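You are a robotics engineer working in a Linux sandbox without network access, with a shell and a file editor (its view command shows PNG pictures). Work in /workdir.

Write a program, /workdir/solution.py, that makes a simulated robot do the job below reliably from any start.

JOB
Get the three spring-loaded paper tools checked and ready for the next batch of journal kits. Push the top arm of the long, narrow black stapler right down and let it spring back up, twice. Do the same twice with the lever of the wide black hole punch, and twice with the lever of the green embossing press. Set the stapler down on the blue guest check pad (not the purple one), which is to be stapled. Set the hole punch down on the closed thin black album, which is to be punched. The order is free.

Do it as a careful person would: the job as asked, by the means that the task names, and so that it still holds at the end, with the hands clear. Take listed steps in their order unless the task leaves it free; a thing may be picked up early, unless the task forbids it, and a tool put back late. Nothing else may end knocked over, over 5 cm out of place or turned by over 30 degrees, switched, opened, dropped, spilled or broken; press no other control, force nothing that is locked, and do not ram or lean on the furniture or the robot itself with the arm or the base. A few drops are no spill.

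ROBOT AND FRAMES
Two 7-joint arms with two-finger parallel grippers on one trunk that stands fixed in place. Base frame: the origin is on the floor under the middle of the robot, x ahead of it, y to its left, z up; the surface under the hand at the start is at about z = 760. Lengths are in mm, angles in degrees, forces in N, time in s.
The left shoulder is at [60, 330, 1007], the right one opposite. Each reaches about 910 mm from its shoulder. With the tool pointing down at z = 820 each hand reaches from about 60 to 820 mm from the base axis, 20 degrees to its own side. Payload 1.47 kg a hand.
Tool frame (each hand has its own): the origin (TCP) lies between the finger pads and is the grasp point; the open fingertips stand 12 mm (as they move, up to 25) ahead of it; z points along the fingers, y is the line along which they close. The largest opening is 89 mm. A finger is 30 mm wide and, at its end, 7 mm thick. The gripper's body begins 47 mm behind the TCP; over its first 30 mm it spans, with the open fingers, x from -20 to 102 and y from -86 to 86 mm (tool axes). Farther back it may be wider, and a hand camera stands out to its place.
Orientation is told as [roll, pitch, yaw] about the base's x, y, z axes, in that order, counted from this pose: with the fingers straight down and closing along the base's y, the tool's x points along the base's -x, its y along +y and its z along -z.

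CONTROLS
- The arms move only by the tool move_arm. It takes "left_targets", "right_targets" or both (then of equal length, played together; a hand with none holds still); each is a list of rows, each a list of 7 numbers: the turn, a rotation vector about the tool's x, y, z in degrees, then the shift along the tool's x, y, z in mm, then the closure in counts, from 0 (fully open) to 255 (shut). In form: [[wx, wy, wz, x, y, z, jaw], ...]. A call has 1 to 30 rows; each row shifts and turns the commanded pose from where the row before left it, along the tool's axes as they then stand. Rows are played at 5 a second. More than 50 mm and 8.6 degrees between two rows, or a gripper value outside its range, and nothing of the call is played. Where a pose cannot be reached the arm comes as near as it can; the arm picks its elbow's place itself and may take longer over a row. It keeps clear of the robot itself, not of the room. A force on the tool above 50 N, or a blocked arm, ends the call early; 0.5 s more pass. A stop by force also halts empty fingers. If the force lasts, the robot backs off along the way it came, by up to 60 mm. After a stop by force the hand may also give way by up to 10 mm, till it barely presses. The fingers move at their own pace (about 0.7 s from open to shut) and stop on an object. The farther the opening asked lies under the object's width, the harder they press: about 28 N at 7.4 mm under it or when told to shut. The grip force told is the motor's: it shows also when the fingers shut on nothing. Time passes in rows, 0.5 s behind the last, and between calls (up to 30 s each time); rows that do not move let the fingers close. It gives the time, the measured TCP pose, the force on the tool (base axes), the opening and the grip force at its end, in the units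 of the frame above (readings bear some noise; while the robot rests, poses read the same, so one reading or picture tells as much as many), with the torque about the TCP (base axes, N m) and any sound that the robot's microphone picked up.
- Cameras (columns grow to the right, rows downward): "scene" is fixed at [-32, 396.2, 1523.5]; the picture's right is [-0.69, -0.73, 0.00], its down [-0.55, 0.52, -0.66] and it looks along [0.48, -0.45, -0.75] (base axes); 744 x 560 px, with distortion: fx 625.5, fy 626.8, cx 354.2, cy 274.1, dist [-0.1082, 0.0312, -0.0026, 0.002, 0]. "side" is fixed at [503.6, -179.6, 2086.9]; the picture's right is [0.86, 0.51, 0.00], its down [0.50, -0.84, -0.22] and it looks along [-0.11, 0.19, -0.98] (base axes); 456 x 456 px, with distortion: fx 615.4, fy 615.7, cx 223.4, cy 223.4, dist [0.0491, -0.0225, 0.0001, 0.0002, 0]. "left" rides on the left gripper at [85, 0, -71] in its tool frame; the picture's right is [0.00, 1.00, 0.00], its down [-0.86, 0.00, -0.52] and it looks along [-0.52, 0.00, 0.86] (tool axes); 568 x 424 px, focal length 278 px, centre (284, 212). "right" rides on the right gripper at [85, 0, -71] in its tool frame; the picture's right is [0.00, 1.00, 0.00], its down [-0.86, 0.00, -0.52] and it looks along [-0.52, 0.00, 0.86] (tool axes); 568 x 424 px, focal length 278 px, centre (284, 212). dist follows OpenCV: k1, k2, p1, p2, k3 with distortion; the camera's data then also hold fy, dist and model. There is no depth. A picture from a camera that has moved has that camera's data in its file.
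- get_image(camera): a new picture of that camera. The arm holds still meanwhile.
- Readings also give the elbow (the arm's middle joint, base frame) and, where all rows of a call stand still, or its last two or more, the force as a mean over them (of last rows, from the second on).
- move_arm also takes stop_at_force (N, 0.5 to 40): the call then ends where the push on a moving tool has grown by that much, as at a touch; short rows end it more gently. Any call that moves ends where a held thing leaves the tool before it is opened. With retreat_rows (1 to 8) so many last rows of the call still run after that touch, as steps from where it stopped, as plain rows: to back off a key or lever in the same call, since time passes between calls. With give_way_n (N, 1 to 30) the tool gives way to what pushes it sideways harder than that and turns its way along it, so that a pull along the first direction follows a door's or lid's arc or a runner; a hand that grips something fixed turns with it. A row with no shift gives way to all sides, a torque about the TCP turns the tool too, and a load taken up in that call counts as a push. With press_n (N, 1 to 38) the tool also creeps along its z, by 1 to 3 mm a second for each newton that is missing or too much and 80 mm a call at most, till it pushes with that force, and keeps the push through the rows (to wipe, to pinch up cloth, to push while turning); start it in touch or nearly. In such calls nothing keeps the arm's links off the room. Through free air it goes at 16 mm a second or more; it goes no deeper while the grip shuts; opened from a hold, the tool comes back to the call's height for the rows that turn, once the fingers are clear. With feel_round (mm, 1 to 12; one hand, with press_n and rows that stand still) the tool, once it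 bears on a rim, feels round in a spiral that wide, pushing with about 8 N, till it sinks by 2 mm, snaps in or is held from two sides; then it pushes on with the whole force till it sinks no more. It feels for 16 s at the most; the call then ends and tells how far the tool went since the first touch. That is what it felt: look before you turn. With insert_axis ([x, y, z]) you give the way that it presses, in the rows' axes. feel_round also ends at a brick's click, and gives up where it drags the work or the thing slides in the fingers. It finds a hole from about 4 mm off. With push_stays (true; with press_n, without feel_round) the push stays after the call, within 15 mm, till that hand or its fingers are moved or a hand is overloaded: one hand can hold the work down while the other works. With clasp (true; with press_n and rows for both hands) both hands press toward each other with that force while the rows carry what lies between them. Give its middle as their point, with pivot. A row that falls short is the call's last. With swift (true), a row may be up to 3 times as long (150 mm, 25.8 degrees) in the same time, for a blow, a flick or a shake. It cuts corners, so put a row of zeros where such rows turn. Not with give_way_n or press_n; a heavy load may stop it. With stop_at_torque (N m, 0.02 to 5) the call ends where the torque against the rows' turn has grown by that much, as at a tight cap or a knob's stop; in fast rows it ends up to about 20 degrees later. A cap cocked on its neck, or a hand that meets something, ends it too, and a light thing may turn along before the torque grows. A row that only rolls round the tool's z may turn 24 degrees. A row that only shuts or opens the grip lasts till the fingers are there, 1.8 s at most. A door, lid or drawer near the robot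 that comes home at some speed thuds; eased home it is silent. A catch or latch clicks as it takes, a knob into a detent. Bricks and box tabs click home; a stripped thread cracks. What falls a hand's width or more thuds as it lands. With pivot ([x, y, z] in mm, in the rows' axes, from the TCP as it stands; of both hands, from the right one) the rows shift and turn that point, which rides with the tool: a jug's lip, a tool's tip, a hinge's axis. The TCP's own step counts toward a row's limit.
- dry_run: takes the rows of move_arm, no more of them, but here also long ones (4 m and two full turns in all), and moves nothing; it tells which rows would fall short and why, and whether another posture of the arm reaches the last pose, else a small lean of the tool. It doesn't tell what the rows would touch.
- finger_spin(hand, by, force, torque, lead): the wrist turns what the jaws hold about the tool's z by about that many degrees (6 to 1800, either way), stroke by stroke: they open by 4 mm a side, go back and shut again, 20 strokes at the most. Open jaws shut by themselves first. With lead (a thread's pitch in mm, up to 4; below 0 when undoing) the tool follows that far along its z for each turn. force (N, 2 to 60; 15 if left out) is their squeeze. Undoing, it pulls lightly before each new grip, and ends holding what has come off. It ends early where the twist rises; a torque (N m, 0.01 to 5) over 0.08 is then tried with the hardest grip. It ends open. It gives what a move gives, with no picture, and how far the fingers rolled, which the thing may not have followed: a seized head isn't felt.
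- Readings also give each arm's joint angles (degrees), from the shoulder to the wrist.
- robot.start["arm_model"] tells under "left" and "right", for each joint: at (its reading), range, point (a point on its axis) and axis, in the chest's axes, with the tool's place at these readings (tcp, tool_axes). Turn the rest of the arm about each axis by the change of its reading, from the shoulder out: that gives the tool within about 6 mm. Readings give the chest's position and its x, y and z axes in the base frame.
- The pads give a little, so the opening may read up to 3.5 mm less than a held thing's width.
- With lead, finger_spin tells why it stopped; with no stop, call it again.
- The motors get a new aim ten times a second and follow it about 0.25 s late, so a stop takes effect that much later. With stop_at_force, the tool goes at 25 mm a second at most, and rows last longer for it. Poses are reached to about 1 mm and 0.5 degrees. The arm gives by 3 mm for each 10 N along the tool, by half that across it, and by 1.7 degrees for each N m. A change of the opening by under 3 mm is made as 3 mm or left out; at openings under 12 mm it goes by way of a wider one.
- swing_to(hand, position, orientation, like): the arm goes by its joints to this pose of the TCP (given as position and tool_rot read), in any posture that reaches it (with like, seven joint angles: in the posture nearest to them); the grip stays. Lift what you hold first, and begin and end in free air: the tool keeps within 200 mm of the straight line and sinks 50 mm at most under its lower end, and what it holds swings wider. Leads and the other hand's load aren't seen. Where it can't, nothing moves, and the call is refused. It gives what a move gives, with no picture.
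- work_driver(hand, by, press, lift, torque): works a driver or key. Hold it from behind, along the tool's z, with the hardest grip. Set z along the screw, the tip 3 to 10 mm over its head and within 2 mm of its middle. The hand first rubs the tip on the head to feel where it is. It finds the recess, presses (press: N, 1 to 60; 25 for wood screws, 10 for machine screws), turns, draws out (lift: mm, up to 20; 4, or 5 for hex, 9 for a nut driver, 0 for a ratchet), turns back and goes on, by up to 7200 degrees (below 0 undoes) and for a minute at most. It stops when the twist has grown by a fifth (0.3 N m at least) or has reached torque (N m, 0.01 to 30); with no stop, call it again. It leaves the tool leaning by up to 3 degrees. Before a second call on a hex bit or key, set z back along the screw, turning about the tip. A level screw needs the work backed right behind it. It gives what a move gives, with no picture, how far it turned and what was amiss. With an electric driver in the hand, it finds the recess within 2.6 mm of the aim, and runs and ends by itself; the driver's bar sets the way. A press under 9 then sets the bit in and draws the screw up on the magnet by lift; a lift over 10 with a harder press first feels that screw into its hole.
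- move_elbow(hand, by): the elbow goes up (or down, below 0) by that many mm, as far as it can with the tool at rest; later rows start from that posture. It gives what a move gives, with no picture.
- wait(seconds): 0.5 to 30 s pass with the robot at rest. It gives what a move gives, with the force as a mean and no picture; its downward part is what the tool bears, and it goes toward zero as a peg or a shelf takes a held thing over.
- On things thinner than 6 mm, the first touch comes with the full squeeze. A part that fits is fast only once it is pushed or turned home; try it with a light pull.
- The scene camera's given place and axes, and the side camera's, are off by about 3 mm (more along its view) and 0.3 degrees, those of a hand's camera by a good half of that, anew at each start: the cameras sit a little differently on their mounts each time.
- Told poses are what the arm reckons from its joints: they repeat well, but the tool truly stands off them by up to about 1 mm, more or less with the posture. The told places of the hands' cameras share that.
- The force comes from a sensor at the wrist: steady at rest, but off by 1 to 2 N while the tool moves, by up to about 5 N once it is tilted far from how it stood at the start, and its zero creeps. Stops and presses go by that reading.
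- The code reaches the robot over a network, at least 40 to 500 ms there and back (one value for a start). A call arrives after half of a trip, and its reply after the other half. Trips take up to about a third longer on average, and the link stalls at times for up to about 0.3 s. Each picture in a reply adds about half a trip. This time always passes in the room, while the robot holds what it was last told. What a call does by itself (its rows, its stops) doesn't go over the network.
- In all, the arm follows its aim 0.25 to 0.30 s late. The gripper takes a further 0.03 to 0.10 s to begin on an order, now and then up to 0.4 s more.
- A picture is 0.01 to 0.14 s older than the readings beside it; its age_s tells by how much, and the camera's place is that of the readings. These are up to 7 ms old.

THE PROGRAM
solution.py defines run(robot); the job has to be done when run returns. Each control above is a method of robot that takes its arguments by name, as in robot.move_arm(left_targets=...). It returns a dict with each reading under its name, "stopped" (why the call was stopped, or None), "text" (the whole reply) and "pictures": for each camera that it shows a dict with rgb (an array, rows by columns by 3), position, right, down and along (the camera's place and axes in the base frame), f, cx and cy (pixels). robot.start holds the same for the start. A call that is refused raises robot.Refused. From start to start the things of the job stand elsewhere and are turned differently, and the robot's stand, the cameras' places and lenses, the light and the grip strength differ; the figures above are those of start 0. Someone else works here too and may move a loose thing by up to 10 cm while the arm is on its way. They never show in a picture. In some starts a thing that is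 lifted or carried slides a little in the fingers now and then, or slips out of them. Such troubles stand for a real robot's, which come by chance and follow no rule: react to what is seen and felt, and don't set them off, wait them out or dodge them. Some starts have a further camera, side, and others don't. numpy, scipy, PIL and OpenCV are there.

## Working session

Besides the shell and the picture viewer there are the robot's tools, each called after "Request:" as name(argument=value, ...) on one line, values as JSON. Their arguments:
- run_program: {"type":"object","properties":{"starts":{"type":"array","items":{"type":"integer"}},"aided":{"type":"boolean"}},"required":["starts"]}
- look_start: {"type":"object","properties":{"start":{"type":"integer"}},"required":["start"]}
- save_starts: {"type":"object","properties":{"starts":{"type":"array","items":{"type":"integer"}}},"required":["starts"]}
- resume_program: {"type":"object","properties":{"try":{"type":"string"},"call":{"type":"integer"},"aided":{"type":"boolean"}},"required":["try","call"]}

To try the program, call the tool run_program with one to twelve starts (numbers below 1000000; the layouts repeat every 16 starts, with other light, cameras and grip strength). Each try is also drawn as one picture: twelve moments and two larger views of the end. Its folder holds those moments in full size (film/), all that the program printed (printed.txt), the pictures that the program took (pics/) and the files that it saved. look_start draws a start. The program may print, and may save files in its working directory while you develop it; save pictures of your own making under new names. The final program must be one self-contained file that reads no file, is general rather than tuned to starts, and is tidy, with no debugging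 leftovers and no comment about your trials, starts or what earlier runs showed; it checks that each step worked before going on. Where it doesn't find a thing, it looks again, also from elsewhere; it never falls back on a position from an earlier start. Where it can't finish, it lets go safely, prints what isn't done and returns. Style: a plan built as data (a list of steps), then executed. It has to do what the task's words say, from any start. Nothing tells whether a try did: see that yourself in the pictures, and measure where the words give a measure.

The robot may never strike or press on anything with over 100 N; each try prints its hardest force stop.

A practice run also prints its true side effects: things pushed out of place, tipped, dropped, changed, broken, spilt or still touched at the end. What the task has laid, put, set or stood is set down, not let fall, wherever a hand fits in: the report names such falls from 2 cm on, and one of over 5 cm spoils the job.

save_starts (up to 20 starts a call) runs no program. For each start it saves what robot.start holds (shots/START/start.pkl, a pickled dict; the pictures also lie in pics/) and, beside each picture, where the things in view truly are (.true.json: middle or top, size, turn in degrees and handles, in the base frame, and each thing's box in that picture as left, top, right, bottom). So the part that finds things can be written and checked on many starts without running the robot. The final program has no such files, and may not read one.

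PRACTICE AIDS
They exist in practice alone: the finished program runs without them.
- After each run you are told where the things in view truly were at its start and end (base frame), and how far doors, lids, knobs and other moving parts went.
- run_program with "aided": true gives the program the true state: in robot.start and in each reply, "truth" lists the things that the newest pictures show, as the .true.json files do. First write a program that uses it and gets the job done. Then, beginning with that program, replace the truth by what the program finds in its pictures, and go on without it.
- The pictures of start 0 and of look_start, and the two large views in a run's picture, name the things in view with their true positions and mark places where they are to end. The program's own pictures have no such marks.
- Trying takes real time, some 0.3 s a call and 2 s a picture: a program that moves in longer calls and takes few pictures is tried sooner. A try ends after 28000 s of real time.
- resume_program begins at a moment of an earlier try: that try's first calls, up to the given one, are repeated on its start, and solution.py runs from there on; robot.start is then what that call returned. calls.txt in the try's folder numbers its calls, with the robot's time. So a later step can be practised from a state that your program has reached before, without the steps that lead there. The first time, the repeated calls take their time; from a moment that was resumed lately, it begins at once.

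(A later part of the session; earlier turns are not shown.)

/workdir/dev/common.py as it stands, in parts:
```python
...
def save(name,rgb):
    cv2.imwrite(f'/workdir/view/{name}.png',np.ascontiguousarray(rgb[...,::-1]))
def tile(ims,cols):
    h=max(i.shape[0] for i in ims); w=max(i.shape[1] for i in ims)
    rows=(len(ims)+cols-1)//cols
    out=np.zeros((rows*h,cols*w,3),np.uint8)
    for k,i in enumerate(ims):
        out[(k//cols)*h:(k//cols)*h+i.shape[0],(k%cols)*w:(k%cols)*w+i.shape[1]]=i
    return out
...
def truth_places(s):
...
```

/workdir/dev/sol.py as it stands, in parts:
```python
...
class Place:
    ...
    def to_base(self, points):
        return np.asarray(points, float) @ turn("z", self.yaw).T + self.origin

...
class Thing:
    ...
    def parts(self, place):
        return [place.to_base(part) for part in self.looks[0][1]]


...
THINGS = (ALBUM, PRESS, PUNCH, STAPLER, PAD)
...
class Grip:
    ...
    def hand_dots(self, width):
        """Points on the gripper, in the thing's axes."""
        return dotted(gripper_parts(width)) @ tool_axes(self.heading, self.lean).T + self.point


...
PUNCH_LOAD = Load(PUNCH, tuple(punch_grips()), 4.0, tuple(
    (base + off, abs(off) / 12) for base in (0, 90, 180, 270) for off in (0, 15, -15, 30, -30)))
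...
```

```bash
cd /workdir; cat src/c_arm.py src/d_see.py
```

```text
# ---------------------------------------------------------------- the arms

SWIVEL = np.array([0.0, 0.0, 1.0, 0.0, 0.4, 0.0, 0.0])      # joints best kept near zero
TRUNK_POSTS = ((60, 330, 1070, 65), (60, -330, 1070, 65), (20, 0, 2000, 30))    # x, y, top, radius


class ArmModel:
    """Forward and inverse kinematics of one arm, from the model that the robot tells."""

    def __init__(self, reading, hand):
        model = reading["arm_model"][hand]
        chest = np.array(reading["chest axes"], float).T
        origin = np.array(reading["chest position"], float)
        self.zero = np.array(model["at"], float)
        self.low, self.high = np.array(model["range"], float).T
        self.points = np.array(model["point"], float) @ chest.T + origin
        axes = np.array(model["axis"], float) @ chest.T
        self.axes = axes / np.linalg.norm(axes, axis=1, keepdims=True)
        self.cross = np.array([np.cross(np.eye(3), axis) for axis in self.axes])
        self.cross_squared = self.cross @ self.cross
        self.tcp = chest @ np.array(model["tcp"], float) + origin
        self.tool = Rotation.from_matrix(chest @ np.array(model["tool_axes"], float).T).as_matrix()
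        self.shoulder = self.points[0]

    def forward(self, joints):
        """TCP, tool axes, and a point on and the direction of each joint's axis."""
        angles = np.radians(joints - self.zero)[:, None, None]
        turns = np.eye(3) + np.sin(angles) * self.cross + (1 - np.cos(angles)) * self.cross_squared
        rotation, shift = np.eye(3), np.zeros(3)
        points, axes = np.empty((7, 3)), np.empty((7, 3))
        for k in range(7):
            points[k], axes[k] = rotation @ self.points[k] + shift, rotation @ self.axes[k]
            rotation = rotation @ turns[k]
            shift = points[k] - rotation @ self.points[k]
        return rotation @ self.tcp + shift, rotation @ self.tool, points, axes

    def inverse(self, pose, joints, rounds):
        """Joint angles for a pose, reached from the given ones, or None."""
        for done in range(rounds):
            tcp, tool, points, axes = self.forward(joints)
            error = np.append(pose[0] - tcp, 200 * Rotation.from_matrix(pose[1] @ tool.T).as_rotvec())
            if np.linalg.norm(error) < 1.0 and done >= rounds // 3:
                return joints
            jacobian = np.vstack([np.cross(axes, tcp - points).T, 200 * axes.T])
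            solve = jacobian.T @ np.linalg.inv(jacobian @ jacobian.T + 100 * np.eye(6))
            wish = (np.maximum(self.low + 30 - joints, 0) - np.maximum(joints - self.high + 30, 0)
                    - 0.15 * SWIVEL * joints) * (0.3 if done < rounds // 2 else 0.0)
            step = np.degrees(solve @ error) + wish - solve @ (jacobian @ wish)
            joints = np.clip(joints + step / max(1.0, np.abs(step).max() / 25), self.low + 4, self.high - 4)
        return None

    def strain(self, joints):
        """How awkward a posture is; infinite where the arm would meet the robot or the desk."""
        tcp, tool, points, _ = self.forward(joints)
        elbow, wrist = points[3], points[4]
        outer = np.array([tcp - 30 * tool[:, 2], tcp - 110 * tool[:, 2], tcp - 230 * tool[:, 2],
                          tcp + tool @ [65, 0, -80], wrist])
        room = np.inf
        for x, y, top, radius in TRUNK_POSTS:
            for point in (*outer, (elbow + wrist) / 2)[:6 if top > 1500 else 5]:
                room = min(room, np.hypot(np.hypot(point[0] - x, point[1] - y),
                                          max(point[2] - top, 0)) - radius - 55)
        stretch = np.linalg.norm(wrist - self.shoulder)
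        if room < 15 or stretch > 643 or min(wrist[2], elbow[2]) < DESK_Z + 95:
            return np.inf
        margins = np.minimum(joints - self.low, self.high - joints)
        return float(2 * (np.maximum(1 - margins / 30, 0) ** 2).sum() + (SWIVEL * (joints / 120) ** 2).sum()
                     + max(1 - room / 90, 0) ** 2 + max((stretch - 590) / 40, 0) ** 2
                     + max((DESK_Z + 170 - wrist[2]) / 60, 0) ** 2)

    def postures(self, pose):
        """The workable postures for a pose as (strain, joints), the easiest first."""
        aim = bearing(pose[0] - 200 * pose[1][:, 2] - self.shoulder)
        ready = [np.array([base, -10.0, 0, 100, 0, 70, 0]) for base in np.arange(-150.0, 151, 15)]
        ready = min(ready, key=lambda q: abs(wrap(bearing(self.forward(q)[0] - self.shoulder) - aim)))
        found = []
        for bend, roll in itertools.product((0, -70, 70), (-110, 0, 110)):
            joints = self.inverse(pose, ready + [0, 0, 0, 0, bend, 0, roll], 36)
            if joints is not None and all(np.abs(joints - other).max() > 40 for _, other in found):
                found.append((self.strain(joints), joints))
        return sorted((entry for entry in found if entry[0] < np.inf), key=lambda entry: entry[0])

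    def follow(self, joints, poses):
        """The postures along a row of poses, or None if one of them is not workable."""
        track = []
        for pose in poses:
            joints = self.inverse(pose, joints, 9)
            if joints is None or self.strain(joints) == np.inf:
                return None
            track.append(joints)
        return track


def gripper_parts(width):
    """Convex parts of a gripper in its tool axes: fingers and links first, then the rest."""
    half = width / 2
    tip = 24.0 - 12.0 * (width / JAW_SPAN) ** 2.5
    parts = []
    for side in (1, -1):
        flip = np.array([1, side, 1])
        parts.append(box((-16, 16), (half, half + 13), (tip - 40, tip)) * flip)
        parts.append(np.vstack([box((-14, 14), (half, half + 20), (tip - 40,)),
                                box((-14, 14), (max(half - 24, 0), half + 44), (tip - 72,))]) * flip)
    return parts + [box((-31, 31), (-52, 52), (-150, -46)),
                    box((-59, -31), (-20, 20), (-120, -80)),
                    box((70, 108), (-16, 16), (-98, -62))]


def robot_parts(models, reading, camera):
    """Convex parts of the robot, in the base frame, that may hide things from a camera."""
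    parts = []
    blob = np.vstack([np.eye(3), -np.eye(3), box((-.6, .6), (-.6, .6), (-.6, .6))])
    for hand, model in models.items():
        tcp, tool, points, _ = model.forward(np.array(reading[hand + "_joint angles"]))
        gripper = gripper_parts(reading[hand + "_width"])
        if hand == camera:
            parts += [part @ tool.T + tcp for part in gripper[:4]]
            parts.append(box((-31, 31), (-52, 52), (-70, -46)) @ tool.T + tcp)
            continue
        parts += [part @ tool.T + tcp for part in gripper]
        chain = [points[0], points[2], points[3], points[4], tcp - 250 * tool[:, 2],
                 tcp - 140 * tool[:, 2]]
        parts += [np.vstack([a + 65 * blob, b + 65 * blob]) for a, b in zip(chain, chain[1:])]
    return parts


# ---------------------------------------------------------------- seeing

def plane_grid(xs, ys, z):
    return np.stack(np.meshgrid(xs, ys, [z], indexing="ij"), -1)[:, :, 0]


class View:
    """One picture with its camera, its tints, and the part of it that nothing hides."""

    def __init__(self, picture, hiding_parts=()):
        self.position = np.array(picture["position"], float)
        self.axes = np.array([picture["right"], picture["down"], picture["along"]], float)
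        self.focal = np.array([picture["f"], picture.get("fy", picture["f"])], float)
        self.centre = np.array([picture["cx"], picture["cy"]], float) - 0.5
        self.distortion = picture.get("dist")
        rgb = cv2.GaussianBlur(np.asarray(picture["rgb"], np.float32), (0, 0), 0.7)
        self.clear = np.ones(rgb.shape[:2], np.float32)
        self.hide(hiding_parts)
        light = np.log(rgb + 20.0)
        red, green, blue = np.moveaxis(light - self.desk_colour(light), 2, 0)
        brightest = np.maximum(np.maximum(red, green), blue)
        self.tints = {"dark": -brightest / 0.35,
                      "pale": brightest / 0.25,
                      "ink": -(red + green) / 0.3,
                      "green": (green - 0.7 * red - 0.3 * blue) / 0.12,
                      "brass": (red - blue) / 0.4,
                      "blue": (0.6 * green + 0.4 * blue - red) / 0.07,
                      "gaudy": np.hypot(red - green, blue - green) / 0.3}

    def desk_colour(self, light):
        """The commonest colour in the middle of the desk, to which all tints refer."""
        grid = plane_grid(np.arange(300.0, 850.0, 6.0), np.arange(-380.0, 450.0, 6.0), DESK_Z)
        colours, clear = self.sample(light, self.project(grid))
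        colours = colours[clear] if clear.sum() > 100 else light[::4, ::4].reshape(-1, 3)
        colour = np.median(colours, 0)
        for _ in range(3):
            away = np.abs(colours - colour).sum(1)
            colour = np.median(colours[away <= np.median(away)], 0)
        return colour

    def hide(self, parts):
        hidden = np.zeros(self.clear.shape, np.uint8)
        for part in parts:
            part = part[(part - self.position) @ self.axes[2] > 10.0]
            if len(part) > 2:
                cv2.fillConvexPoly(hidden, cv2.convexHull(self.project(part).astype(np.int32)), 1)
        self.clear = self.clear * (1 - cv2.dilate(hidden, np.ones((9, 9), np.uint8)))

    def without(self, parts):
        view = copy.copy(self)
        view.hide(parts)
        return view

    def project(self, points):
        local = (points - self.position) @ self.axes.T
        flat = local[..., :2] / np.maximum(local[..., 2:], 1.0)
        if self.distortion is not None:
            k1, k2, p1, p2, k3 = self.distortion
            x, y = np.moveaxis(np.clip(flat, -0.9, 0.9), -1, 0)
            r2 = np.minimum(x * x + y * y, 1.0)
            flat = flat * (1 + r2 * (k1 + r2 * (k2 + r2 * k3)))[..., None] + np.stack(
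                [2 * p1 * x * y + p2 * (r2 + 2 * x * x), 2 * p2 * x * y + p1 * (r2 + 2 * y * y)], -1)
        return flat * self.focal + self.centre

    def pixels_per_mm(self, point):
        return self.focal[0] / np.linalg.norm(point - self.position)

    def sample(self, image, pixels):
        """An image's values at a table of pixels, and which of these are in plain sight."""
        pixels = np.ascontiguousarray(pixels, np.float32)
        return (cv2.remap(image, pixels, None, cv2.INTER_LINEAR),
                cv2.remap(self.clear, pixels, None, cv2.INTER_LINEAR) > 0.99)

    def likeness(self, thing, points):
        """How well a table of points has the thing's colour (0 to 1), and which are in sight."""
        pixels, likeness = self.project(points), 1.0
        for tint, none, full in thing.colour:
            values, clear = self.sample(self.tints[tint], pixels)
            likeness = likeness * np.clip((values - none) / (full - none), 0, 1)
        return likeness, clear

    def outline(self, parts, place, spacing):
        """Points on the outline of some convex parts, their pixels and outward normals."""
        hulls = []
        for part in parts:
            points = place.to_base(part)
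            pixels = self.project(points)
            order = cv2.convexHull(pixels.astype(np.float32), returnPoints=False)[:, 0]
            following = np.append(order[1:], order[0])
            edges = pixels[following] - pixels[order]
            lengths = np.linalg.norm(edges, axis=1) + 1e-9
            normals = edges[:, ::-1] * [1, -1] / lengths[:, None]
            hulls.append((points[order], points[following], lengths, normals,
                          (pixels[order] * normals).sum(1)))
        points, outward = [], []
        for begins, ends, lengths, normals, _ in hulls:
            walked = np.cumsum(lengths)
            marks = np.linspace(0, walked[-1], int(min(walked[-1] / spacing, 300)) + 2)[1:-1]
            edge = np.searchsorted(walked, marks)
            rest = ((walked[edge] - marks) / lengths[edge])[:, None]
            points.append(rest * begins[edge] + (1 - rest) * ends[edge])
            outward.append(normals[edge])
        points, outward = np.vstack(points), np.vstack(outward)
        pixels = self.project(points)
        free = np.all([((pixels + 2.0 * outward) @ normals.T > offsets).any(1)
                       for *_, normals, offsets in hulls], 0)
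        return points[free], pixels[free], outward[free]


@dataclass(frozen=True)
class Sighting:
    place: Place
    score: float       # 1 where the whole outline stands out and encloses the right colour


def improve(thing, place, views, reach):
    """The shift within `reach` mm, and the like turn, that best lays the outline on edges."""
    steps = np.linspace(-reach, reach, 9)
    moves = np.stack(np.meshgrid(steps, steps, steps[1:-1], indexing="ij"), -1).reshape(-1, 3)
    total, count, share = np.zeros(len(moves)), 1e-9, 0.0
    for view, (rank, (tint, parts)) in itertools.product(views, enumerate(thing.looks)):
        scale = view.pixels_per_mm(place.origin)
        points, pixels, normals = view.outline(parts, place, max(3.0, 0.5 * reach * scale))
        if not len(points):
            continue
        pitch = max(0.35, reach * scale / 10)
        band = int(np.ceil(max(2.5, 2.5 * scale, 0.3 * reach * scale) / pitch))
        half = int(2.2 * reach * scale / pitch) + band + 1
        across = pitch * (np.arange(-half, half) + 0.5)[:, None] * normals[:, None]
        values, clear = view.sample(view.tints[tint], pixels[:, None] + across)
        seen = clear[:, half - band:half + band].all(1)
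        share += seen.mean() if rank == 0 else 0.0
        if not seen.any():
            continue
        points, pixels, normals = points[seen], pixels[seen], normals[seen]
        sums = np.pad(np.cumsum(values[seen], 1), ((0, 0), (1, 0)))
        gaps = np.pad(np.cumsum(~clear[seen], 1), ((0, 0), (1, 0)))
        drop = (2 * sums[:, band:-band] - sums[:, :-2 * band] - sums[:, 2 * band:]) / band
        contrast = np.tanh(drop) * (gaps[:, 2 * band:] == gaps[:, :-2 * band])
        shifted = points + np.stack(np.broadcast_arrays(
            [1.0, 0, 0], [0, 1.0, 0], np.cross(UP, points - place.origin) * np.radians(1.0)))
        rates = ((view.project(shifted) - pixels) * normals).sum(-1)
        index = np.clip(moves @ rates / pitch + half - band, 0, contrast.shape[1] - 1)
        rows = np.broadcast_to(np.arange(len(points)), index.shape)
        total += cv2.remap(contrast.astype(np.float32), index.astype(np.float32),
                           rows.astype(np.float32), cv2.INTER_LINEAR).sum(1)
        count += len(points)
    best = int(np.argmax(total - 1e-4 * np.abs(moves).sum(1)))
    dx, dy, dyaw = moves[best]
    return Sighting(Place(place.x + dx, place.y + dy, place.z, wrap(place.yaw + dyaw)),
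                    total[best] / count * min(1.0, share / 0.7))


def fit(thing, place, views, reaches=(8.0, 3.0, 1.2)):
    """The thing's best place near a given one, scored by its outline and its colour."""
    for reach in reaches:
        sighting = improve(thing, place, views, reach)
        place = sighting.place
    (x0, x1), (y0, y1), height = thing.patch
    inside = place.to_base(plane_grid(np.linspace(x0, x1, 12)[1:-1], np.linspace(y0, y1, 12)[1:-1], height))
    likeness, clear = map(np.array, zip(*(view.likeness(thing, inside) for view in views)))
    filled = likeness[clear].mean() if clear.any() else 0.0
    return Sighting(place, sighting.score * min(1.0, 0.3 + filled))


def guesses(thing, views, area, z, count):
    """Places within the area where a patch of the thing's colour and size stands out."""
    cell, rim = 5.0, 22
    xs, ys = (np.arange(low - rim * cell, high + rim * cell, cell) for low, high in area)
    middle, half = np.mean(thing.patch[:2], 1), np.ptp(thing.patch[:2], 1) / 2
    grid = plane_grid(xs, ys, z + thing.patch[2])
    likeness, clear = map(np.array, zip(*(view.likeness(thing, grid) for view in views)))
    patches = ((likeness * clear).sum(0) / (clear.sum(0) + 0.3)).astype(np.float32)
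    offsets = plane_grid(*[cell * np.arange(-rim, rim + 1)] * 2, 0.0)
    yaws = np.arange(0.0, 180.0, 12.0)
    responses = []
    for yaw in yaws:
        local = (offsets @ turn("z", yaw))[..., :2]
        outside = np.abs(local) - half
        zones = [outside.max(-1) < 0] + [
            (np.abs(outside[..., k] - 20) < 11) & (outside[..., 1 - k] < 0) & (side * local[..., k] > 0)
            for k in (0, 1) for side in (1, -1)]
        inner, *sides = (cv2.filter2D(patches, -1, zone / zone.sum()) for zone in zones)
        responses.append(inner - np.sort(sides, 0)[1:].mean(0))
    best, best_yaw = np.max(responses, 0), yaws[np.argmax(responses, 0)]
    best[:rim] = best[-rim:] = best[:, :rim] = best[:, -rim:] = -1
    places = []
    for _ in range(count):
        i, j = np.unravel_index(np.argmax(best), best.shape)
        if best[i, j] < 0.08:
            break
        best[np.hypot(grid[..., 0] - xs[i], grid[..., 1] - ys[j]) < 60] = -1
        for extra in np.arange(0.0, thing.period, thing.doubt):
            patch = Place(xs[i], ys[j], z, best_yaw[i, j] + extra)
            x, y, _ = patch.to_base([*-middle, 0.0])
            places.append(replace(patch, x=x, y=y))
    return places


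def search(thing, views, area, z, expected=()):
    """Fits of the thing within the area, the best first."""
    def ranked(places, reaches):
        return sorted((fit(thing, place, views, reaches) for place in places),
                      key=lambda sighting: -sighting.score)

    rough = ranked(list(expected) + guesses(thing, views, area, z, 6), (20.0, 10.0))
    return ranked([sighting.place for sighting in rough[:8]], (10.0, 5.0, 2.5, 1.2))
```

```bash
cd /workdir; cat src/e_plan.py; cat dev/build.sh dev/common.py dev/t_find.py dev/t_plan.py
```

```text
# ---------------------------------------------------------------- choosing hands, grips and ways

def dotted(parts):
    """Points spread over some convex parts."""
    dots = [share * part[:, None] + (1 - share) * part for part in parts for share in (0.25, 0.5)]
    return np.unique(np.round(np.vstack([dot.reshape(-1, 3) for dot in dots]) / 4), axis=0) * 4


def clearance(points, obstacles):
    """The least distance from some points to the parts of the given things."""
    least = np.inf
    for thing, place in obstacles.items():
        local = place.to_local(points)
        for part in thing.looks[0][1]:
            outside = np.maximum(np.maximum(part.min(0) - local, local - part.max(0)), 0)
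            least = min(least, np.linalg.norm(outside, axis=-1).min())
    return least


def arm_is_clear(model, track, obstacles):
    """Whether wrist and forearm keep off the obstacles in all these postures."""
    spots = []
    for joints in track:
        tcp, tool, points, _ = model.forward(joints)
        spots += [tcp - 170 * tool[:, 2], tcp - 240 * tool[:, 2], points[4], 0.7 * points[4] + 0.3 * points[3]]
    return clearance(np.array(spots), obstacles) > 70


def line(start, end, step=40.0, twist=7.5):
    """Evenly spaced poses on the straight way from one pose to another, without the first."""
    rotation = turn_between(start[1], end[1])
    count = int(max(1, np.ceil(np.linalg.norm(end[0] - start[0]) / step),
                    np.ceil(np.linalg.norm(rotation) / twist)))
    return [(start[0] + share * (end[0] - start[0]),
             start[1] @ Rotation.from_rotvec(share * rotation, degrees=True).as_matrix())
            for share in np.arange(1, count + 1) / count]


def shifted(pose, shift):
    return pose[0] + shift, pose[1]


def overhead(pose):
    """The pose in free air, above and behind a working pose, where swings begin and end."""
    back = pose[0] - 60 * pose[1][:, 2]
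    return np.array([back[0], back[1], max(pose[0][2], DESK_Z + 210)]), pose[1]


@dataclass(frozen=True)
class Grip:
    """A way to take a thing, in the thing's axes."""
    point: tuple         # of the TCP
    heading: float
    lean: float
    entry: tuple         # where the TCP comes from, counted from the point
    opening: float
    width: float         # what the opening reads when the thing is held
    cost: float

    def pose(self, place):
        return place.to_base(self.point), tool_axes(place.yaw + self.heading, self.lean)

    def entry_pose(self, place):
        return place.to_base(np.add(self.point, self.entry)), self.pose(place)[1]

    def hand_dots(self, width):
        """Points on the gripper, in the thing's axes."""
        return dotted(gripper_parts(width)) @ tool_axes(self.heading, self.lean).T + self.point


def stapler_grips():
    """Across the top arm; a leaning hand reaches farther and holds nearer to its own end."""
    for heading, (lean, along, height, cost) in itertools.product(
            (0.0, 180.0), ((0, 0, 42, 0.3), (25, 4, 44, 0.0), (40, 14, 46, 0.3), (52, 24, 47, 0.8))):
        ahead = turn("z", heading)[:, 0]
        yield Grip(tuple(height * UP - along * ahead), heading, lean,
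                   tuple(65 * UP - 20 * ahead), opening=72.0, width=34.0, cost=cost)


def punch_grips():
    """From either side across the rear block, one finger between the base and the lever."""
    finger, tip, floor, roof, side = 30.0, 22.0, 19.3, 57.0, 53.5
    for heading, (lean, cost) in itertools.product((0.0, 180.0), ((64, 0.0), (57, 0.3), (50, 0.9))):
        axes, ahead = tool_axes(heading, lean), turn("z", heading)[:, 0]
        depth = (roof - floor - finger / np.sin(np.radians(lean))) * np.tan(np.radians(lean))
        low_corner = np.array([0.0, 21.0, floor]) - (side - depth) * ahead
        yield Grip(tuple(low_corner + axes @ [finger / 2, 0, -tip]), heading, lean,
                   tuple(-48 * ahead), opening=66.0, width=44.0, cost=cost)


@dataclass(frozen=True, eq=False)
class Load:
    """A thing that is to be carried."""
    thing: Thing
    grips: tuple
    weight: float
    turns: tuple         # (turn relative to what it is set on, cost)


STAPLER_LOAD = Load(STAPLER, tuple(stapler_grips()), 2.0, tuple(
    (base + off, abs(off) / 8) for base in (90, -90) for off in (0, 8, -8)))
PUNCH_LOAD = Load(PUNCH, tuple(punch_grips()), 4.0, tuple(
    (base + off, abs(off) / 12) for base in (0, 90, 180, 270) for off in (0, 15, -15, 30, -30)))


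def seat(support, place, angle):
    """The place of a thing that stands in the middle of a support."""
    return Place(place.x, place.y, place.z + support.size[2], wrap(place.yaw + angle))


def route(start, goal, height, via, spin):
    """Places along a level way at some height, from above the start to above the goal."""
    corners = np.array([(start.x, start.y), *via, (goal.x, goal.y)])
    walked = np.append(0, np.cumsum(np.linalg.norm(np.diff(corners, axis=0), axis=1) + 1e-6))
    count = int(max(walked[-1] / 22, abs(spin) / 6, 1)) + 1
    return [Place(*(np.interp(share * walked[-1], walked, corners[:, k]) for k in (0, 1)),
                  height, start.yaw + share * spin) for share in np.linspace(0, 1, count + 1)]


def routes(start, goal):
    """Ways from start to goal, the low and the short ones first."""
    low = max(start.z, goal.z) + 20
    middle = np.array([start.x + goal.x, start.y + goal.y]) / 2
    across = turn("z", bearing(goal.origin - start.origin))[:2, 1]
    vias = [[]] + [[middle + off * across] for off in (50, -50, 100, -100, 160, -160)
                   if min(start.x, goal.x) < (middle + off * across)[0] < max(start.x, goal.x)]
    short = wrap(goal.yaw - start.yaw)
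    for height, via in [(low, via) for via in vias] + [(DESK_Z + 85, []), (DESK_Z + 120, [])]:
        for spin in (short, short - np.copysign(360, short)):
            if abs(spin) < 270:
                yield route(start, goal, height, via, spin)


def clear_route(model, joints, load, grip, start, goal, obstacles):
    """The first way along which the arm gets the load past the obstacles, with its postures."""
    dots = np.vstack([grip.hand_dots(grip.width), dotted([box(
        *((-size / 2, size / 2) for size in load.thing.size[:2]), (0, load.thing.size[2]))])])
    for places in routes(start, goal):
        if clearance(np.vstack([place.to_base(dots) for place in places]), obstacles) < 15:
            continue
        track = model.follow(joints, [grip.pose(place) for place in (*places, goal)])
        if track and arm_is_clear(model, track, obstacles):
            return places, track
    return None, None


@dataclass(frozen=True, eq=False)
class Carry:
    hand: str
    grip: Grip
    angle: float         # the load's turn relative to its support
    posture: np.ndarray  # of the arm overhead, before it goes down to the load
    cost: float


def hand_fits(grip, place, obstacles):
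    """Whether the open hand gets to and from a grip without meeting an obstacle."""
    dots = grip.hand_dots(grip.opening)
    return clearance(np.vstack([place.to_base(dots + share * np.array(grip.entry))
                                for share in (0.0, 0.5, 1.0)]), obstacles) > 9


def plan_carries(models, load, start, goals, obstacles):
    """Workable ways to carry the load to one of the goals {angle: (place, cost)}, best first."""
    plans = []
    for (hand, model), grip in itertools.product(models.items(), load.grips):
        if not hand_fits(grip, start, obstacles):
            continue
        entry = grip.entry_pose(start)
        for strain, joints in model.postures(grip.pose(start))[:2]:
            way_in = model.follow(joints, [entry, *line(entry, overhead(entry), 70.0)])
            if not way_in or not arm_is_clear(model, [joints, *way_in], obstacles):
                continue
            for angle, (goal, cost) in goals.items():
                tcp, tool = grip.pose(goal)
                sideways = abs(wrap(goal.yaw + grip.heading - bearing(tcp - model.shoulder)))
                if (np.linalg.norm(tcp - 247 * tool[:, 2] - model.shoulder) < 715
                        and hand_fits(grip, goal, obstacles)):
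                    plans.append((strain + grip.cost + cost + (sideways / 90) ** 2,
                                  hand, grip, angle, joints, way_in[-1]))
    carries = []
    for cost, hand, grip, angle, joints, posture in sorted(plans, key=lambda plan: plan[0])[:60]:
        if len(carries) >= 3 and cost > carries[2].cost:
            break
        places, track = clear_route(models[hand], joints, load, grip, start, goals[angle][0], obstacles)
        if places:
            cost += max(map(models[hand].strain, track)) + 2.0 * (places[0].z > DESK_Z + 50)
            carries = sorted([*carries, Carry(hand, grip, angle, posture, cost)], key=lambda c: c.cost)
    return carries


#!/bin/bash
cd /workdir; cat src/*.py > dev/sol.py
import pickle, json, glob, os, numpy as np, cv2
def load(s):
    d=pickle.load(open(f'/workdir/shots/{s}/start.pkl','rb'))
    T={}
    for f in sorted(glob.glob(f'/workdir/shots/{s}/pics/*.true.json')):
        for t in json.load(open(f))['things']:
            T.setdefault(t['name'],t)
    return d,T
def save(name,rgb):
    cv2.imwrite(f'/workdir/view/{name}.png',np.ascontiguousarray(rgb[...,::-1]))
def tile(ims,cols):
    h=max(i.shape[0] for i in ims); w=max(i.shape[1] for i in ims)
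    rows=(len(ims)+cols-1)//cols
    out=np.zeros((rows*h,cols*w,3),np.uint8)
    for k,i in enumerate(ims):
        out[(k//cols)*h:(k//cols)*h+i.shape[0],(k%cols)*w:(k%cols)*w+i.shape[1]]=i
    return out
def project(p,X):
    d=np.asarray(X,float)-p['position']
    z=d@p['along']; x=d@p['right']/z; y=d@p['down']/z
    if 'dist' in p:
        k1,k2,p1,p2,k3=p['dist']; r2=x*x+y*y; g=1+k1*r2+k2*r2**2+k3*r2**3
        x,y=x*g+2*p1*x*y+p2*(r2+2*x*x),y*g+p1*(r2+2*y*y)+2*p2*x*y
    return np.stack([p['f']*x+p['cx'],p.get('fy',p['f'])*y+p['cy']],-1)
def Rz(a):
    c,s=np.cos(np.radians(a)),np.sin(np.radians(a)); return np.array([[c,-s,0],[s,c,0],[0,0,1]])
def rect(p,O,U,V,ur,vr,sc=5,gamma=.6,grid=10):
    u=np.arange(ur[0],ur[1],1/sc); v=np.arange(vr[1],vr[0],-1/sc)
    X=np.asarray(O)+u[None,:,None]*np.asarray(U)+v[:,None,None]*np.asarray(V)
    m=project(p,X).astype(np.float32)
    im=cv2.remap(p['rgb'],m[...,0],m[...,1],cv2.INTER_CUBIC)
    im=(255*(im/255.)**gamma).astype(np.uint8)
    if grid:
      for a in range(int(np.ceil(ur[0]/grid))*grid,ur[1],grid):
        for b in range(int(np.ceil(vr[0]/grid))*grid,vr[1],grid):
            cv2.circle(im,(int((a-ur[0])*sc),int((vr[1]-b)*sc)),2 if a*b==0 else 1,(255,0,0) if a*b==0 else (0,255,0),-1)
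        if a%20==0: cv2.putText(im,str(a),(int((a-ur[0])*sc)-8,12),0,.4,(255,255,0),1)
      for b in range(int(np.ceil(vr[0]/grid))*grid,vr[1],grid):
        cv2.putText(im,str(b),(0,int((vr[1]-b)*sc)+4),0,.4,(255,255,0),1)
    return im
def truth_places(s):
    import sol
    out={}
    for f in sorted(glob.glob(f'/workdir/shots/{s}/pics/*.true.json')):
        for t in json.load(open(f))['things']:
            n=t['name']
            if n=='guest check pad':
                if t['centre'][2]<768: continue
                n='blue guest check pad'
            for th in sol.THINGS:
                if th.name==n: out[n]=sol.Place(t['centre'][0],t['centre'][1],760+th.rests_at,t['yaw'])
    return out
def overlay(view,rgb,thing,place,zoom=3,half=110):
    c=view.project(place.origin+[0,0,25]); r=int(half*view.pixels_per_mm(place.origin))
    z=zoom*100/(2*r)
    M=np.array([[z,0,-(c[0]-r)*z],[0,z,-(c[1]-r)*z]])
    im=(rgb*(0.6+0.4*view.clear[...,None])).astype(np.uint8)
    im=cv2.warpAffine(im,M,(zoom*100,zoom*100),flags=cv2.INTER_CUBIC); im=(255*(im/255.)**.7).astype(np.uint8)
    for tint,parts in thing.looks:
        P,px,n=view.outline(parts,place,5/z)
        for q in px@M[:,:2].T+M[:,2]: cv2.circle(im,(int(round(q[0])),int(round(q[1]))),0 if zoom<4 else 1,(255,0,0),-1)
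    return im
import sys,time; sys.path.insert(0,'/workdir/dev')
from common import *
from sol import *
for s in map(int,sys.argv[1:]):
    d,_=load(s); T=truth_places(s); t0=time.time()
    models={h:ArmModel(d,h) for h in HANDS}
    views=[View(p,robot_parts(models,d,c)) for c,p in d['pictures'].items() if c!='side' or s%2]
    line=f'{s:3d}'
    for th in THINGS:
        r=search(th,views,DESK_AREA,DESK_Z+th.rests_at); t=T[th.name]
        good=lambda q:q.place.distance(t)<12 and abs(wrap(q.place.yaw-t.yaw,th.period))<10
        if not r: line+=' | none'; continue
        b=r[0]; wrong=max([q.score for q in r if not good(q)]+[0])
        if th is not PAD: views=[v.without(th.parts(b.place)) for v in views]
        line+=f' |{" " if good(b) else "!"}{b.place.distance(t):4.1f} {wrap(b.place.yaw-t.yaw,th.period):4.1f} {b.score:.2f}/{wrong:.2f}'
    print(line,f'{time.time()-t0:.1f}s',flush=True)
import sys,time; sys.path.insert(0,'/workdir/dev')
from common import *
from sol import *
np.set_printoptions(precision=0,suppress=True,linewidth=200)
for s in map(int,sys.argv[1:]):
    d,_=load(s); T=truth_places(s)
    models={h:ArmModel(d,h) for h in HANDS}
    K={th:T[th.name] for th in THINGS}
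    for L,sup in((STAPLER_LOAD,PAD),(PUNCH_LOAD,ALBUM)):
        t0=time.time()
        goals={a:(seat(sup,K[sup],a),c) for a,c in L.turns}
        obs={t:p for t,p in K.items() if t not in (L.thing,PAD,ALBUM)}
        cs=plan_carries(models,L,K[L.thing],goals,obs)
        if not cs: print(s,L.thing.name,'NONE',time.time()-t0); continue
        c=cs[0]; m=models[c.hand]
        j=m.follow(c.posture,line(overhead(c.grip.entry_pose(K[L.thing])),c.grip.pose(K[L.thing])))[-1]
        pl,tr=clear_route(m,j,L,c.grip,K[L.thing],goals[c.angle][0],obs)
        print(s,L.thing.name[:6],len(cs),c.hand,c.grip.heading,c.grip.lean,c.angle,f'{c.cost:.1f}',pl and (pl[0].z-760,round(pl[-1].yaw-pl[0].yaw),j,tr[-1]),f'{time.time()-t0:.0f}s',flush=True)
        K[L.thing]=goals[c.angle][0]
```

```bash
cd /workdir; cat dev/lib.py dev/ex4.py; cat runs/006_start0/printed.txt | tail -40; cat dev/t_map.py; cat dev/sheet.py
```

```text
import pickle, time
import numpy as np, cv2
from scipy.spatial.transform import Rotation as Rot
np.set_printoptions(precision=1,suppress=True,linewidth=160)
DOWN=np.diag([-1.,1.,-1.])
def rpy2R(r): return Rot.from_euler('xyz',r,degrees=True).as_matrix()@DOWN
def R2rpy(R): return Rot.from_matrix(R@DOWN).as_euler('xyz',degrees=True)
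def Rz(a): return Rot.from_euler('z',a,degrees=True).as_matrix()
def unit(v): v=np.asarray(v,float); return v/np.linalg.norm(v)
class B:
    def __init__(s,robot):
        s.r=robot; s.last=robot.start; s.jaw={'left':0,'right':0}; s.shots=[]; s.truth={}
        s.note(robot.start)
    def note(s,rep):
        if 'left_position' in rep: s.last=rep
        for t in rep.get('truth',[]) or []:
            s.truth[t['name']]=t
        return rep
    def pose(s,h): return np.array(s.last[h+'_position'],float),rpy2R(s.last[h+'_tool_rot'])
    def rows(s,h,p,R,jaw=None,step=45,ang=8,frm=None):
        p0,R0=frm or s.pose(h)
        if R is None: R=R0
        p=np.array(p,float)
        if jaw is not None: s.jaw[h]=jaw
        w=Rot.from_matrix(R0.T@R).as_rotvec(degrees=True)
        n=int(max(1,np.ceil(np.linalg.norm(p-p0)/step),np.ceil(np.linalg.norm(w)/ang)))
        out=[];Rk=R0
        for k in range(n):
            out.append([*map(float,w/n),*map(float,Rk.T@(p-p0)/n),s.jaw[h]])
            Rk=Rk@Rot.from_rotvec(w/n,degrees=True).as_matrix()
        return out
    def go(s,h,p,R=None,jaw=None,step=45,ang=8,**kw):
        rows=s.rows(h,p,R,jaw,step,ang)
        for i in range(0,len(rows),30):
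            rep=s.note(s.r.move_arm(**{h+'_targets':rows[i:i+30]},**kw))
            if rep['stopped']: break
        q,Q=s.pose(h)
        print(h,'go',np.array(p,float),'err',q-p,'rot',None if R is None else round(np.degrees(Rot.from_matrix(Q.T@R).magnitude()),1),'F',rep[h+'_ft_force'],'T',rep[h+'_wrist_torque'],'w',rep[h+'_width'],rep[h+'_grip_force'],'t',rep['time_s'],rep['stopped'],list(rep.get('pictures',{})))
        return rep
    def swing(s,h,p,R,**kw):
        try:
            rep=s.note(s.r.swing_to(hand=h,position=[float(x) for x in p],orientation=[float(x) for x in R2rpy(R)],**kw))
        except s.r.Refused as e:
            print('refused',e); return None
        print(h,'swing',np.array(p,float),s.pose(h)[0]-p,rep[h+'_joint angles'],rep['stopped'])
        return rep
    def pic(s,c,tag=''):
        rep=s.note(s.r.get_image(camera=c)); p=rep['pictures'][c]; s.shots.append((tag,c,p,dict(s.truth))); return p
    def dump(s,name): pickle.dump(s.shots,open(name,'wb'))
CAM=np.array([85,0,-71.])
def view_pose(target,azim,elev,dist):
    """tool pose whose camera looks at target along azimuth azim, elev degrees below level"""
    pitch=-(58.9-elev)
    R=Rz(azim)@rpy2R([0,pitch,0])
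    along=R@np.array([-0.516,0,0.857])
    return np.array(target)-along*dist-R@CAM,R
def tiltR(az,phi):
    return Rz(az)@Rot.from_euler('y',-phi,degrees=True).as_matrix()@rpy2R([0,0,180])
def jaw(w): return int(round(255*(1-w/88.8)))
def attempt(b,h,side,phi,corner):
    t=b.truth['hole punch']; O=np.array([*t['centre'][:2],760.]); Q=Rz(t['yaw'])
    az=t['yaw']+(180 if side>0 else 0)
    R=tiltR(az,phi)
    low=O+Q@np.array([side*corner[0],21.5,corner[1]])
    p=low+15*R[:,0]-22*R[:,2]
    b.jaw[h]=jaw(56)
    b.go(h,p-50*R[:,2],R)
    b.go(h,p-20*R[:,2],R)
    b.go(h,p,R,stop_at_force=4,step=5)
    for sg,n in((-1,3),(1,8)):
      for k in range(n):
        d=R.T@np.array([0,0,1.5*sg])
        rep=b.note(b.r.move_arm(**{h+'_targets':[[0,0,0,*map(float,d),b.jaw[h]]]}))
        q,Rq=b.pose(h); c=Q.T@(q-15*Rq[:,0]+22*Rq[:,2]-O); t=b.truth['hole punch']
        print('PROBE',phi,c,rep[h+'_ft_force'],t['centre'],t['foot_top_z'])
        if abs(rep[h+'_ft_force'][2])>1.5 and (sg<0 or rep[h+'_ft_force'][2]<0): break
    b.go(h,p,R); b.go(h,p-50*R[:,2],R)
def run(robot):
    b=B(robot)
    b.swing('right',[269,-37,913],tiltR(73,45))
    attempt(b,'right',-1,50,(54,17.5))
    attempt(b,'right',-1,60,(48,17.5))
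    print(robot.dry_run(right_targets=[[0,0,0,0,0,-50,0]])['text'])
    print(robot.get_image(camera='right').keys())
right swing [269. -37. 913.] [-0.3 -0.1  0.2] [54.1, -34.7, 5.6, 169.3, 87.8, 12.4, -95.5] None
right go [271.3 -26.9 835.3] err [ 0.5  0.3 -0.4] rot 0.4 F [0.0, -0.1, 0.1] T [0.02, 0.0, 0.01] w 56.0 0.1 t 3.9 None []
right go [278.1  -4.9 816. ] err [-0.1 -0.9 -0.6] rot 0.2 F [-0.2, -0.2, -0.3] T [0.07, -0.04, -0.01] w 56.0 0.0 t 4.7 None []
right go [282.5   9.7 803.1] err [0.4 0.1 1. ] rot 0.2 F [-0.3, -0.2, 0.3] T [0.0, -0.03, -0.03] w 56.0 0.1 t 6.3 None []
PROBE 50 [-53.7  21.5  16.9] [-1.2, -0.5, 1.9] [321.0, 62.0, 779.0] [760.0, 798.0]
PROBE 50 [-54.   21.7  17.7] [-0.5, -0.1, 0.1] [321.0, 62.0, 779.0] [760.0, 798.0]
PROBE 50 [-54.1  21.7  18.8] [0.0, -0.5, -0.4] [321.0, 62.0, 779.0] [760.0, 798.0]
PROBE 50 [-54.1  21.5  20.3] [0.1, -0.5, -1.4] [321.0, 62.0, 779.0] [760.0, 799.0]
PROBE 50 [-54.3  21.4  22.1] [-0.1, -1.3, -1.1] [321.0, 62.0, 780.0] [760.0, 800.0]
PROBE 50 [-54.4  21.4  23.7] [0.5, -0.9, -1.8] [321.0, 62.0, 781.0] [760.0, 801.0]
right go [282.5   9.7 803.1] err [0.6 0.6 0.6] rot 0.4 F [-0.3, 0.0, 0.6] T [-0.06, -0.01, -0.02] w 56.0 0.1 t 12.2 None []
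right go [271.3 -26.9 835.3] err [-0.5  0.1 -0.6] rot 0.3 F [0.2, 0.4, 0.3] T [-0.05, 0.02, 0.01] w 56.0 0.1 t 13.3 None []
right go [270.4 -29.1 826.5] err [0.  0.6 0.7] rot 0.6 F [-0.3, -0.4, 0.3] T [0.01, -0.02, -0.03] w 56.0 0.0 t 14.3 None []
right go [278.   -4.2 811.5] err [-0.6 -0.8 -0.7] rot 0.3 F [0.0, 0.3, 0.2] T [-0.03, -0.01, -0.01] w 56.0 0.1 t 15.1 None []
right go [283.   12.3 801.5] err [-0.1  0.6 -0.3] rot 0.6 F [-0.1, -0.1, 0.1] T [0.0, -0.02, 0.0] w 56.0 0.1 t 16.8 None []
PROBE 60 [-47.8  22.   17. ] [-0.7, -0.3, 2.4] [321.0, 63.0, 779.0] [760.0, 798.0]
PROBE 60 [-47.8  22.   17.1] [0.1, 0.2, 0.9] [321.0, 63.0, 779.0] [760.0, 798.0]
PROBE 60 [-48.   21.8  19.1] [0.0, -0.2, 0.1] [321.0, 63.0, 779.0] [760.0, 798.0]
PROBE 60 [-48.4  21.9  19.6] [0.4, -0.2, -1.0] [321.0, 63.0, 779.0] [760.0, 798.0]
PROBE 60 [-47.4  21.6  21.7] [-0.2, -0.7, -1.4] [321.0, 64.0, 780.0] [760.0, 800.0]
PROBE 60 [-48.2  21.9  22.8] [0.1, -0.5, -1.7] [321.0, 64.0, 780.0] [760.0, 801.0]
right go [283.   12.3 801.5] err [ 1.1 -0.   1.5] rot 0.2 F [0.0, -0.3, -0.1] T [0.05, -0.02, 0.01] w 56.0 0.1 t 22.6 None []
right go [270.4 -29.1 826.5] err [-0.7 -0.3 -0.6] rot 0.3 F [-0.2, 0.2, -0.1] T [0.01, -0.02, -0.03] w 56.0 0.1 t 23.8 None []
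every row is in reach
dict_keys(['stopped', 'text', 'taken', 'truth', 'pictures'])
import sys,time; sys.path.insert(0,'/workdir/dev')
from common import *
from sol import *
ims=[]
for s,th in [(0,PUNCH),(12,PUNCH),(18,PUNCH),(4,PAD)]:
    d,_=load(s); T=truth_places(s)
    models={h:ArmModel(d,h) for h in HANDS}
    cams=['scene','left','right']
    views=[View(d['pictures'][c],robot_parts(models,d,c)) for c in cams]
    xs,ys=(np.arange(lo-110,hi+110,4.) for lo,hi in DESK_AREA)
    grid=np.stack(np.meshgrid(xs,ys,[774.],indexing='ij'),-1)[:,:,0]
    tot=0;w=.05
    for c,v in zip(cams,views):
        px=v.project(grid).astype(np.float32); val,cl=v.sample(th.looks[0][0],px)
        ims.append((cv2.remap(d['pictures'][c]['rgb'],px,None,1)*(0.4+.6*cl[...,None])).astype(np.uint8))
        tot=tot+cl*np.clip((val-np.median(val[cl]))/2,0,1); w=w+cl
    im=np.repeat((255*tot/w).astype(np.uint8)[...,None],3,2)
    for g in guesses(th,views,DESK_AREA,760+th.rests_at,5): cv2.circle(im,(int((g.y-ys[0])/4),int((g.x-xs[0])/4)),3,(255,0,0),-1)
    ims.append(im); print(fit(th,T[th.name],views,(6,3,1.2)))
save('a',tile(ims,4))
import sys; sys.path.insert(0,'/workdir/dev')
from common import *
S=pickle.load(open(sys.argv[1],'rb'))
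ims=[]
for tag,c,p,T in S:
    im=p['rgb'][::-1,::-1].copy() if c in('left','right') else p['rgb'].copy()
    im=(255*(im/255.)**0.7).astype(np.uint8)
    cv2.putText(im,tag,(5,25),0,.7,(255,255,0),2); ims.append(im)
f=float(sys.argv[3]) if len(sys.argv)>3 else .7
save('a',cv2.resize(tile(ims,int(sys.argv[2]) if len(sys.argv)>2 else 4),None,fx=f,fy=f,interpolation=cv2.INTER_AREA))
```

View /workdir/start0/pics/000_scene.png

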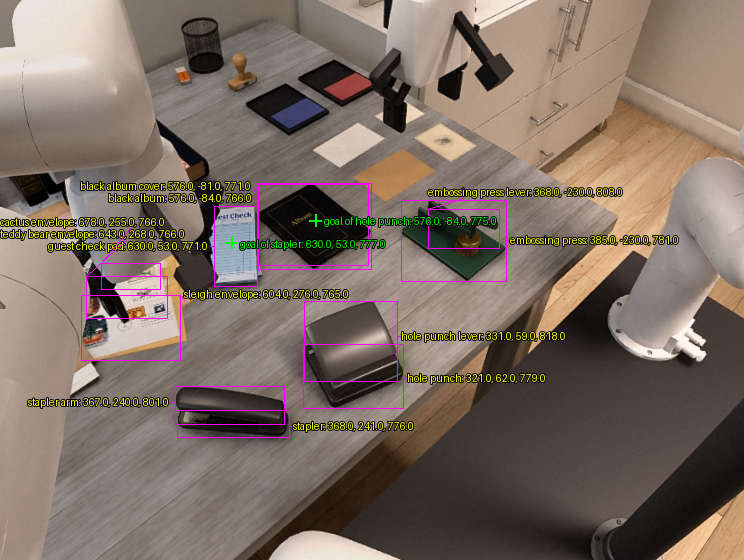

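```bash
cd /workdir; cat > dev/t_lay.py <<'E'
import sys; sys.path.insert(0,'/workdir/dev')
from common import *
from sol import *
ims=[]
for s in map(int,sys.argv[1:]):
    T=truth_places(s); im=np.full((420,480,3),230,np.uint8)
    px=lambda P:np.stack([240-np.asarray(P)[...,1]*.42,420-np.asarray(P)[...,0]*.42],-1).astype(np.int32)
    for th in THINGS:
        pl=T[th.name]
        for k,part in enumerate(th.parts(pl)):
            cv2.polylines(im,[cv2.convexHull(px(part))],True,(200,0,0) if k else (0,0,0),1)
    pl=T['hole punch']
    for g in PUNCH_LOAD.grips:
        if g.lean==57:
            for q in px(pl.to_base(g.hand_dots(g.opening)+np.array(g.entry)))[::7]: cv2.circle(im,tuple(map(int,q)),0,(0,0,255),-1)
    for y in (330,-330): cv2.circle(im,tuple(map(int,px([60,y,0]))),25,(0,0,0),1)
    cv2.putText(im,f'{s} {pl.x:.0f},{pl.y:.0f},{pl.yaw:.0f}',(5,20),0,.6,(0,0,0),1)
    ims.append(im)
save('a',tile(ims,4))
E
OMP_NUM_THREADS=1 python3 dev/t_lay.py 0 1 2 3 4 5 6 7 8 9 10 11 12 13 14 15
```

```text
(no output)
```

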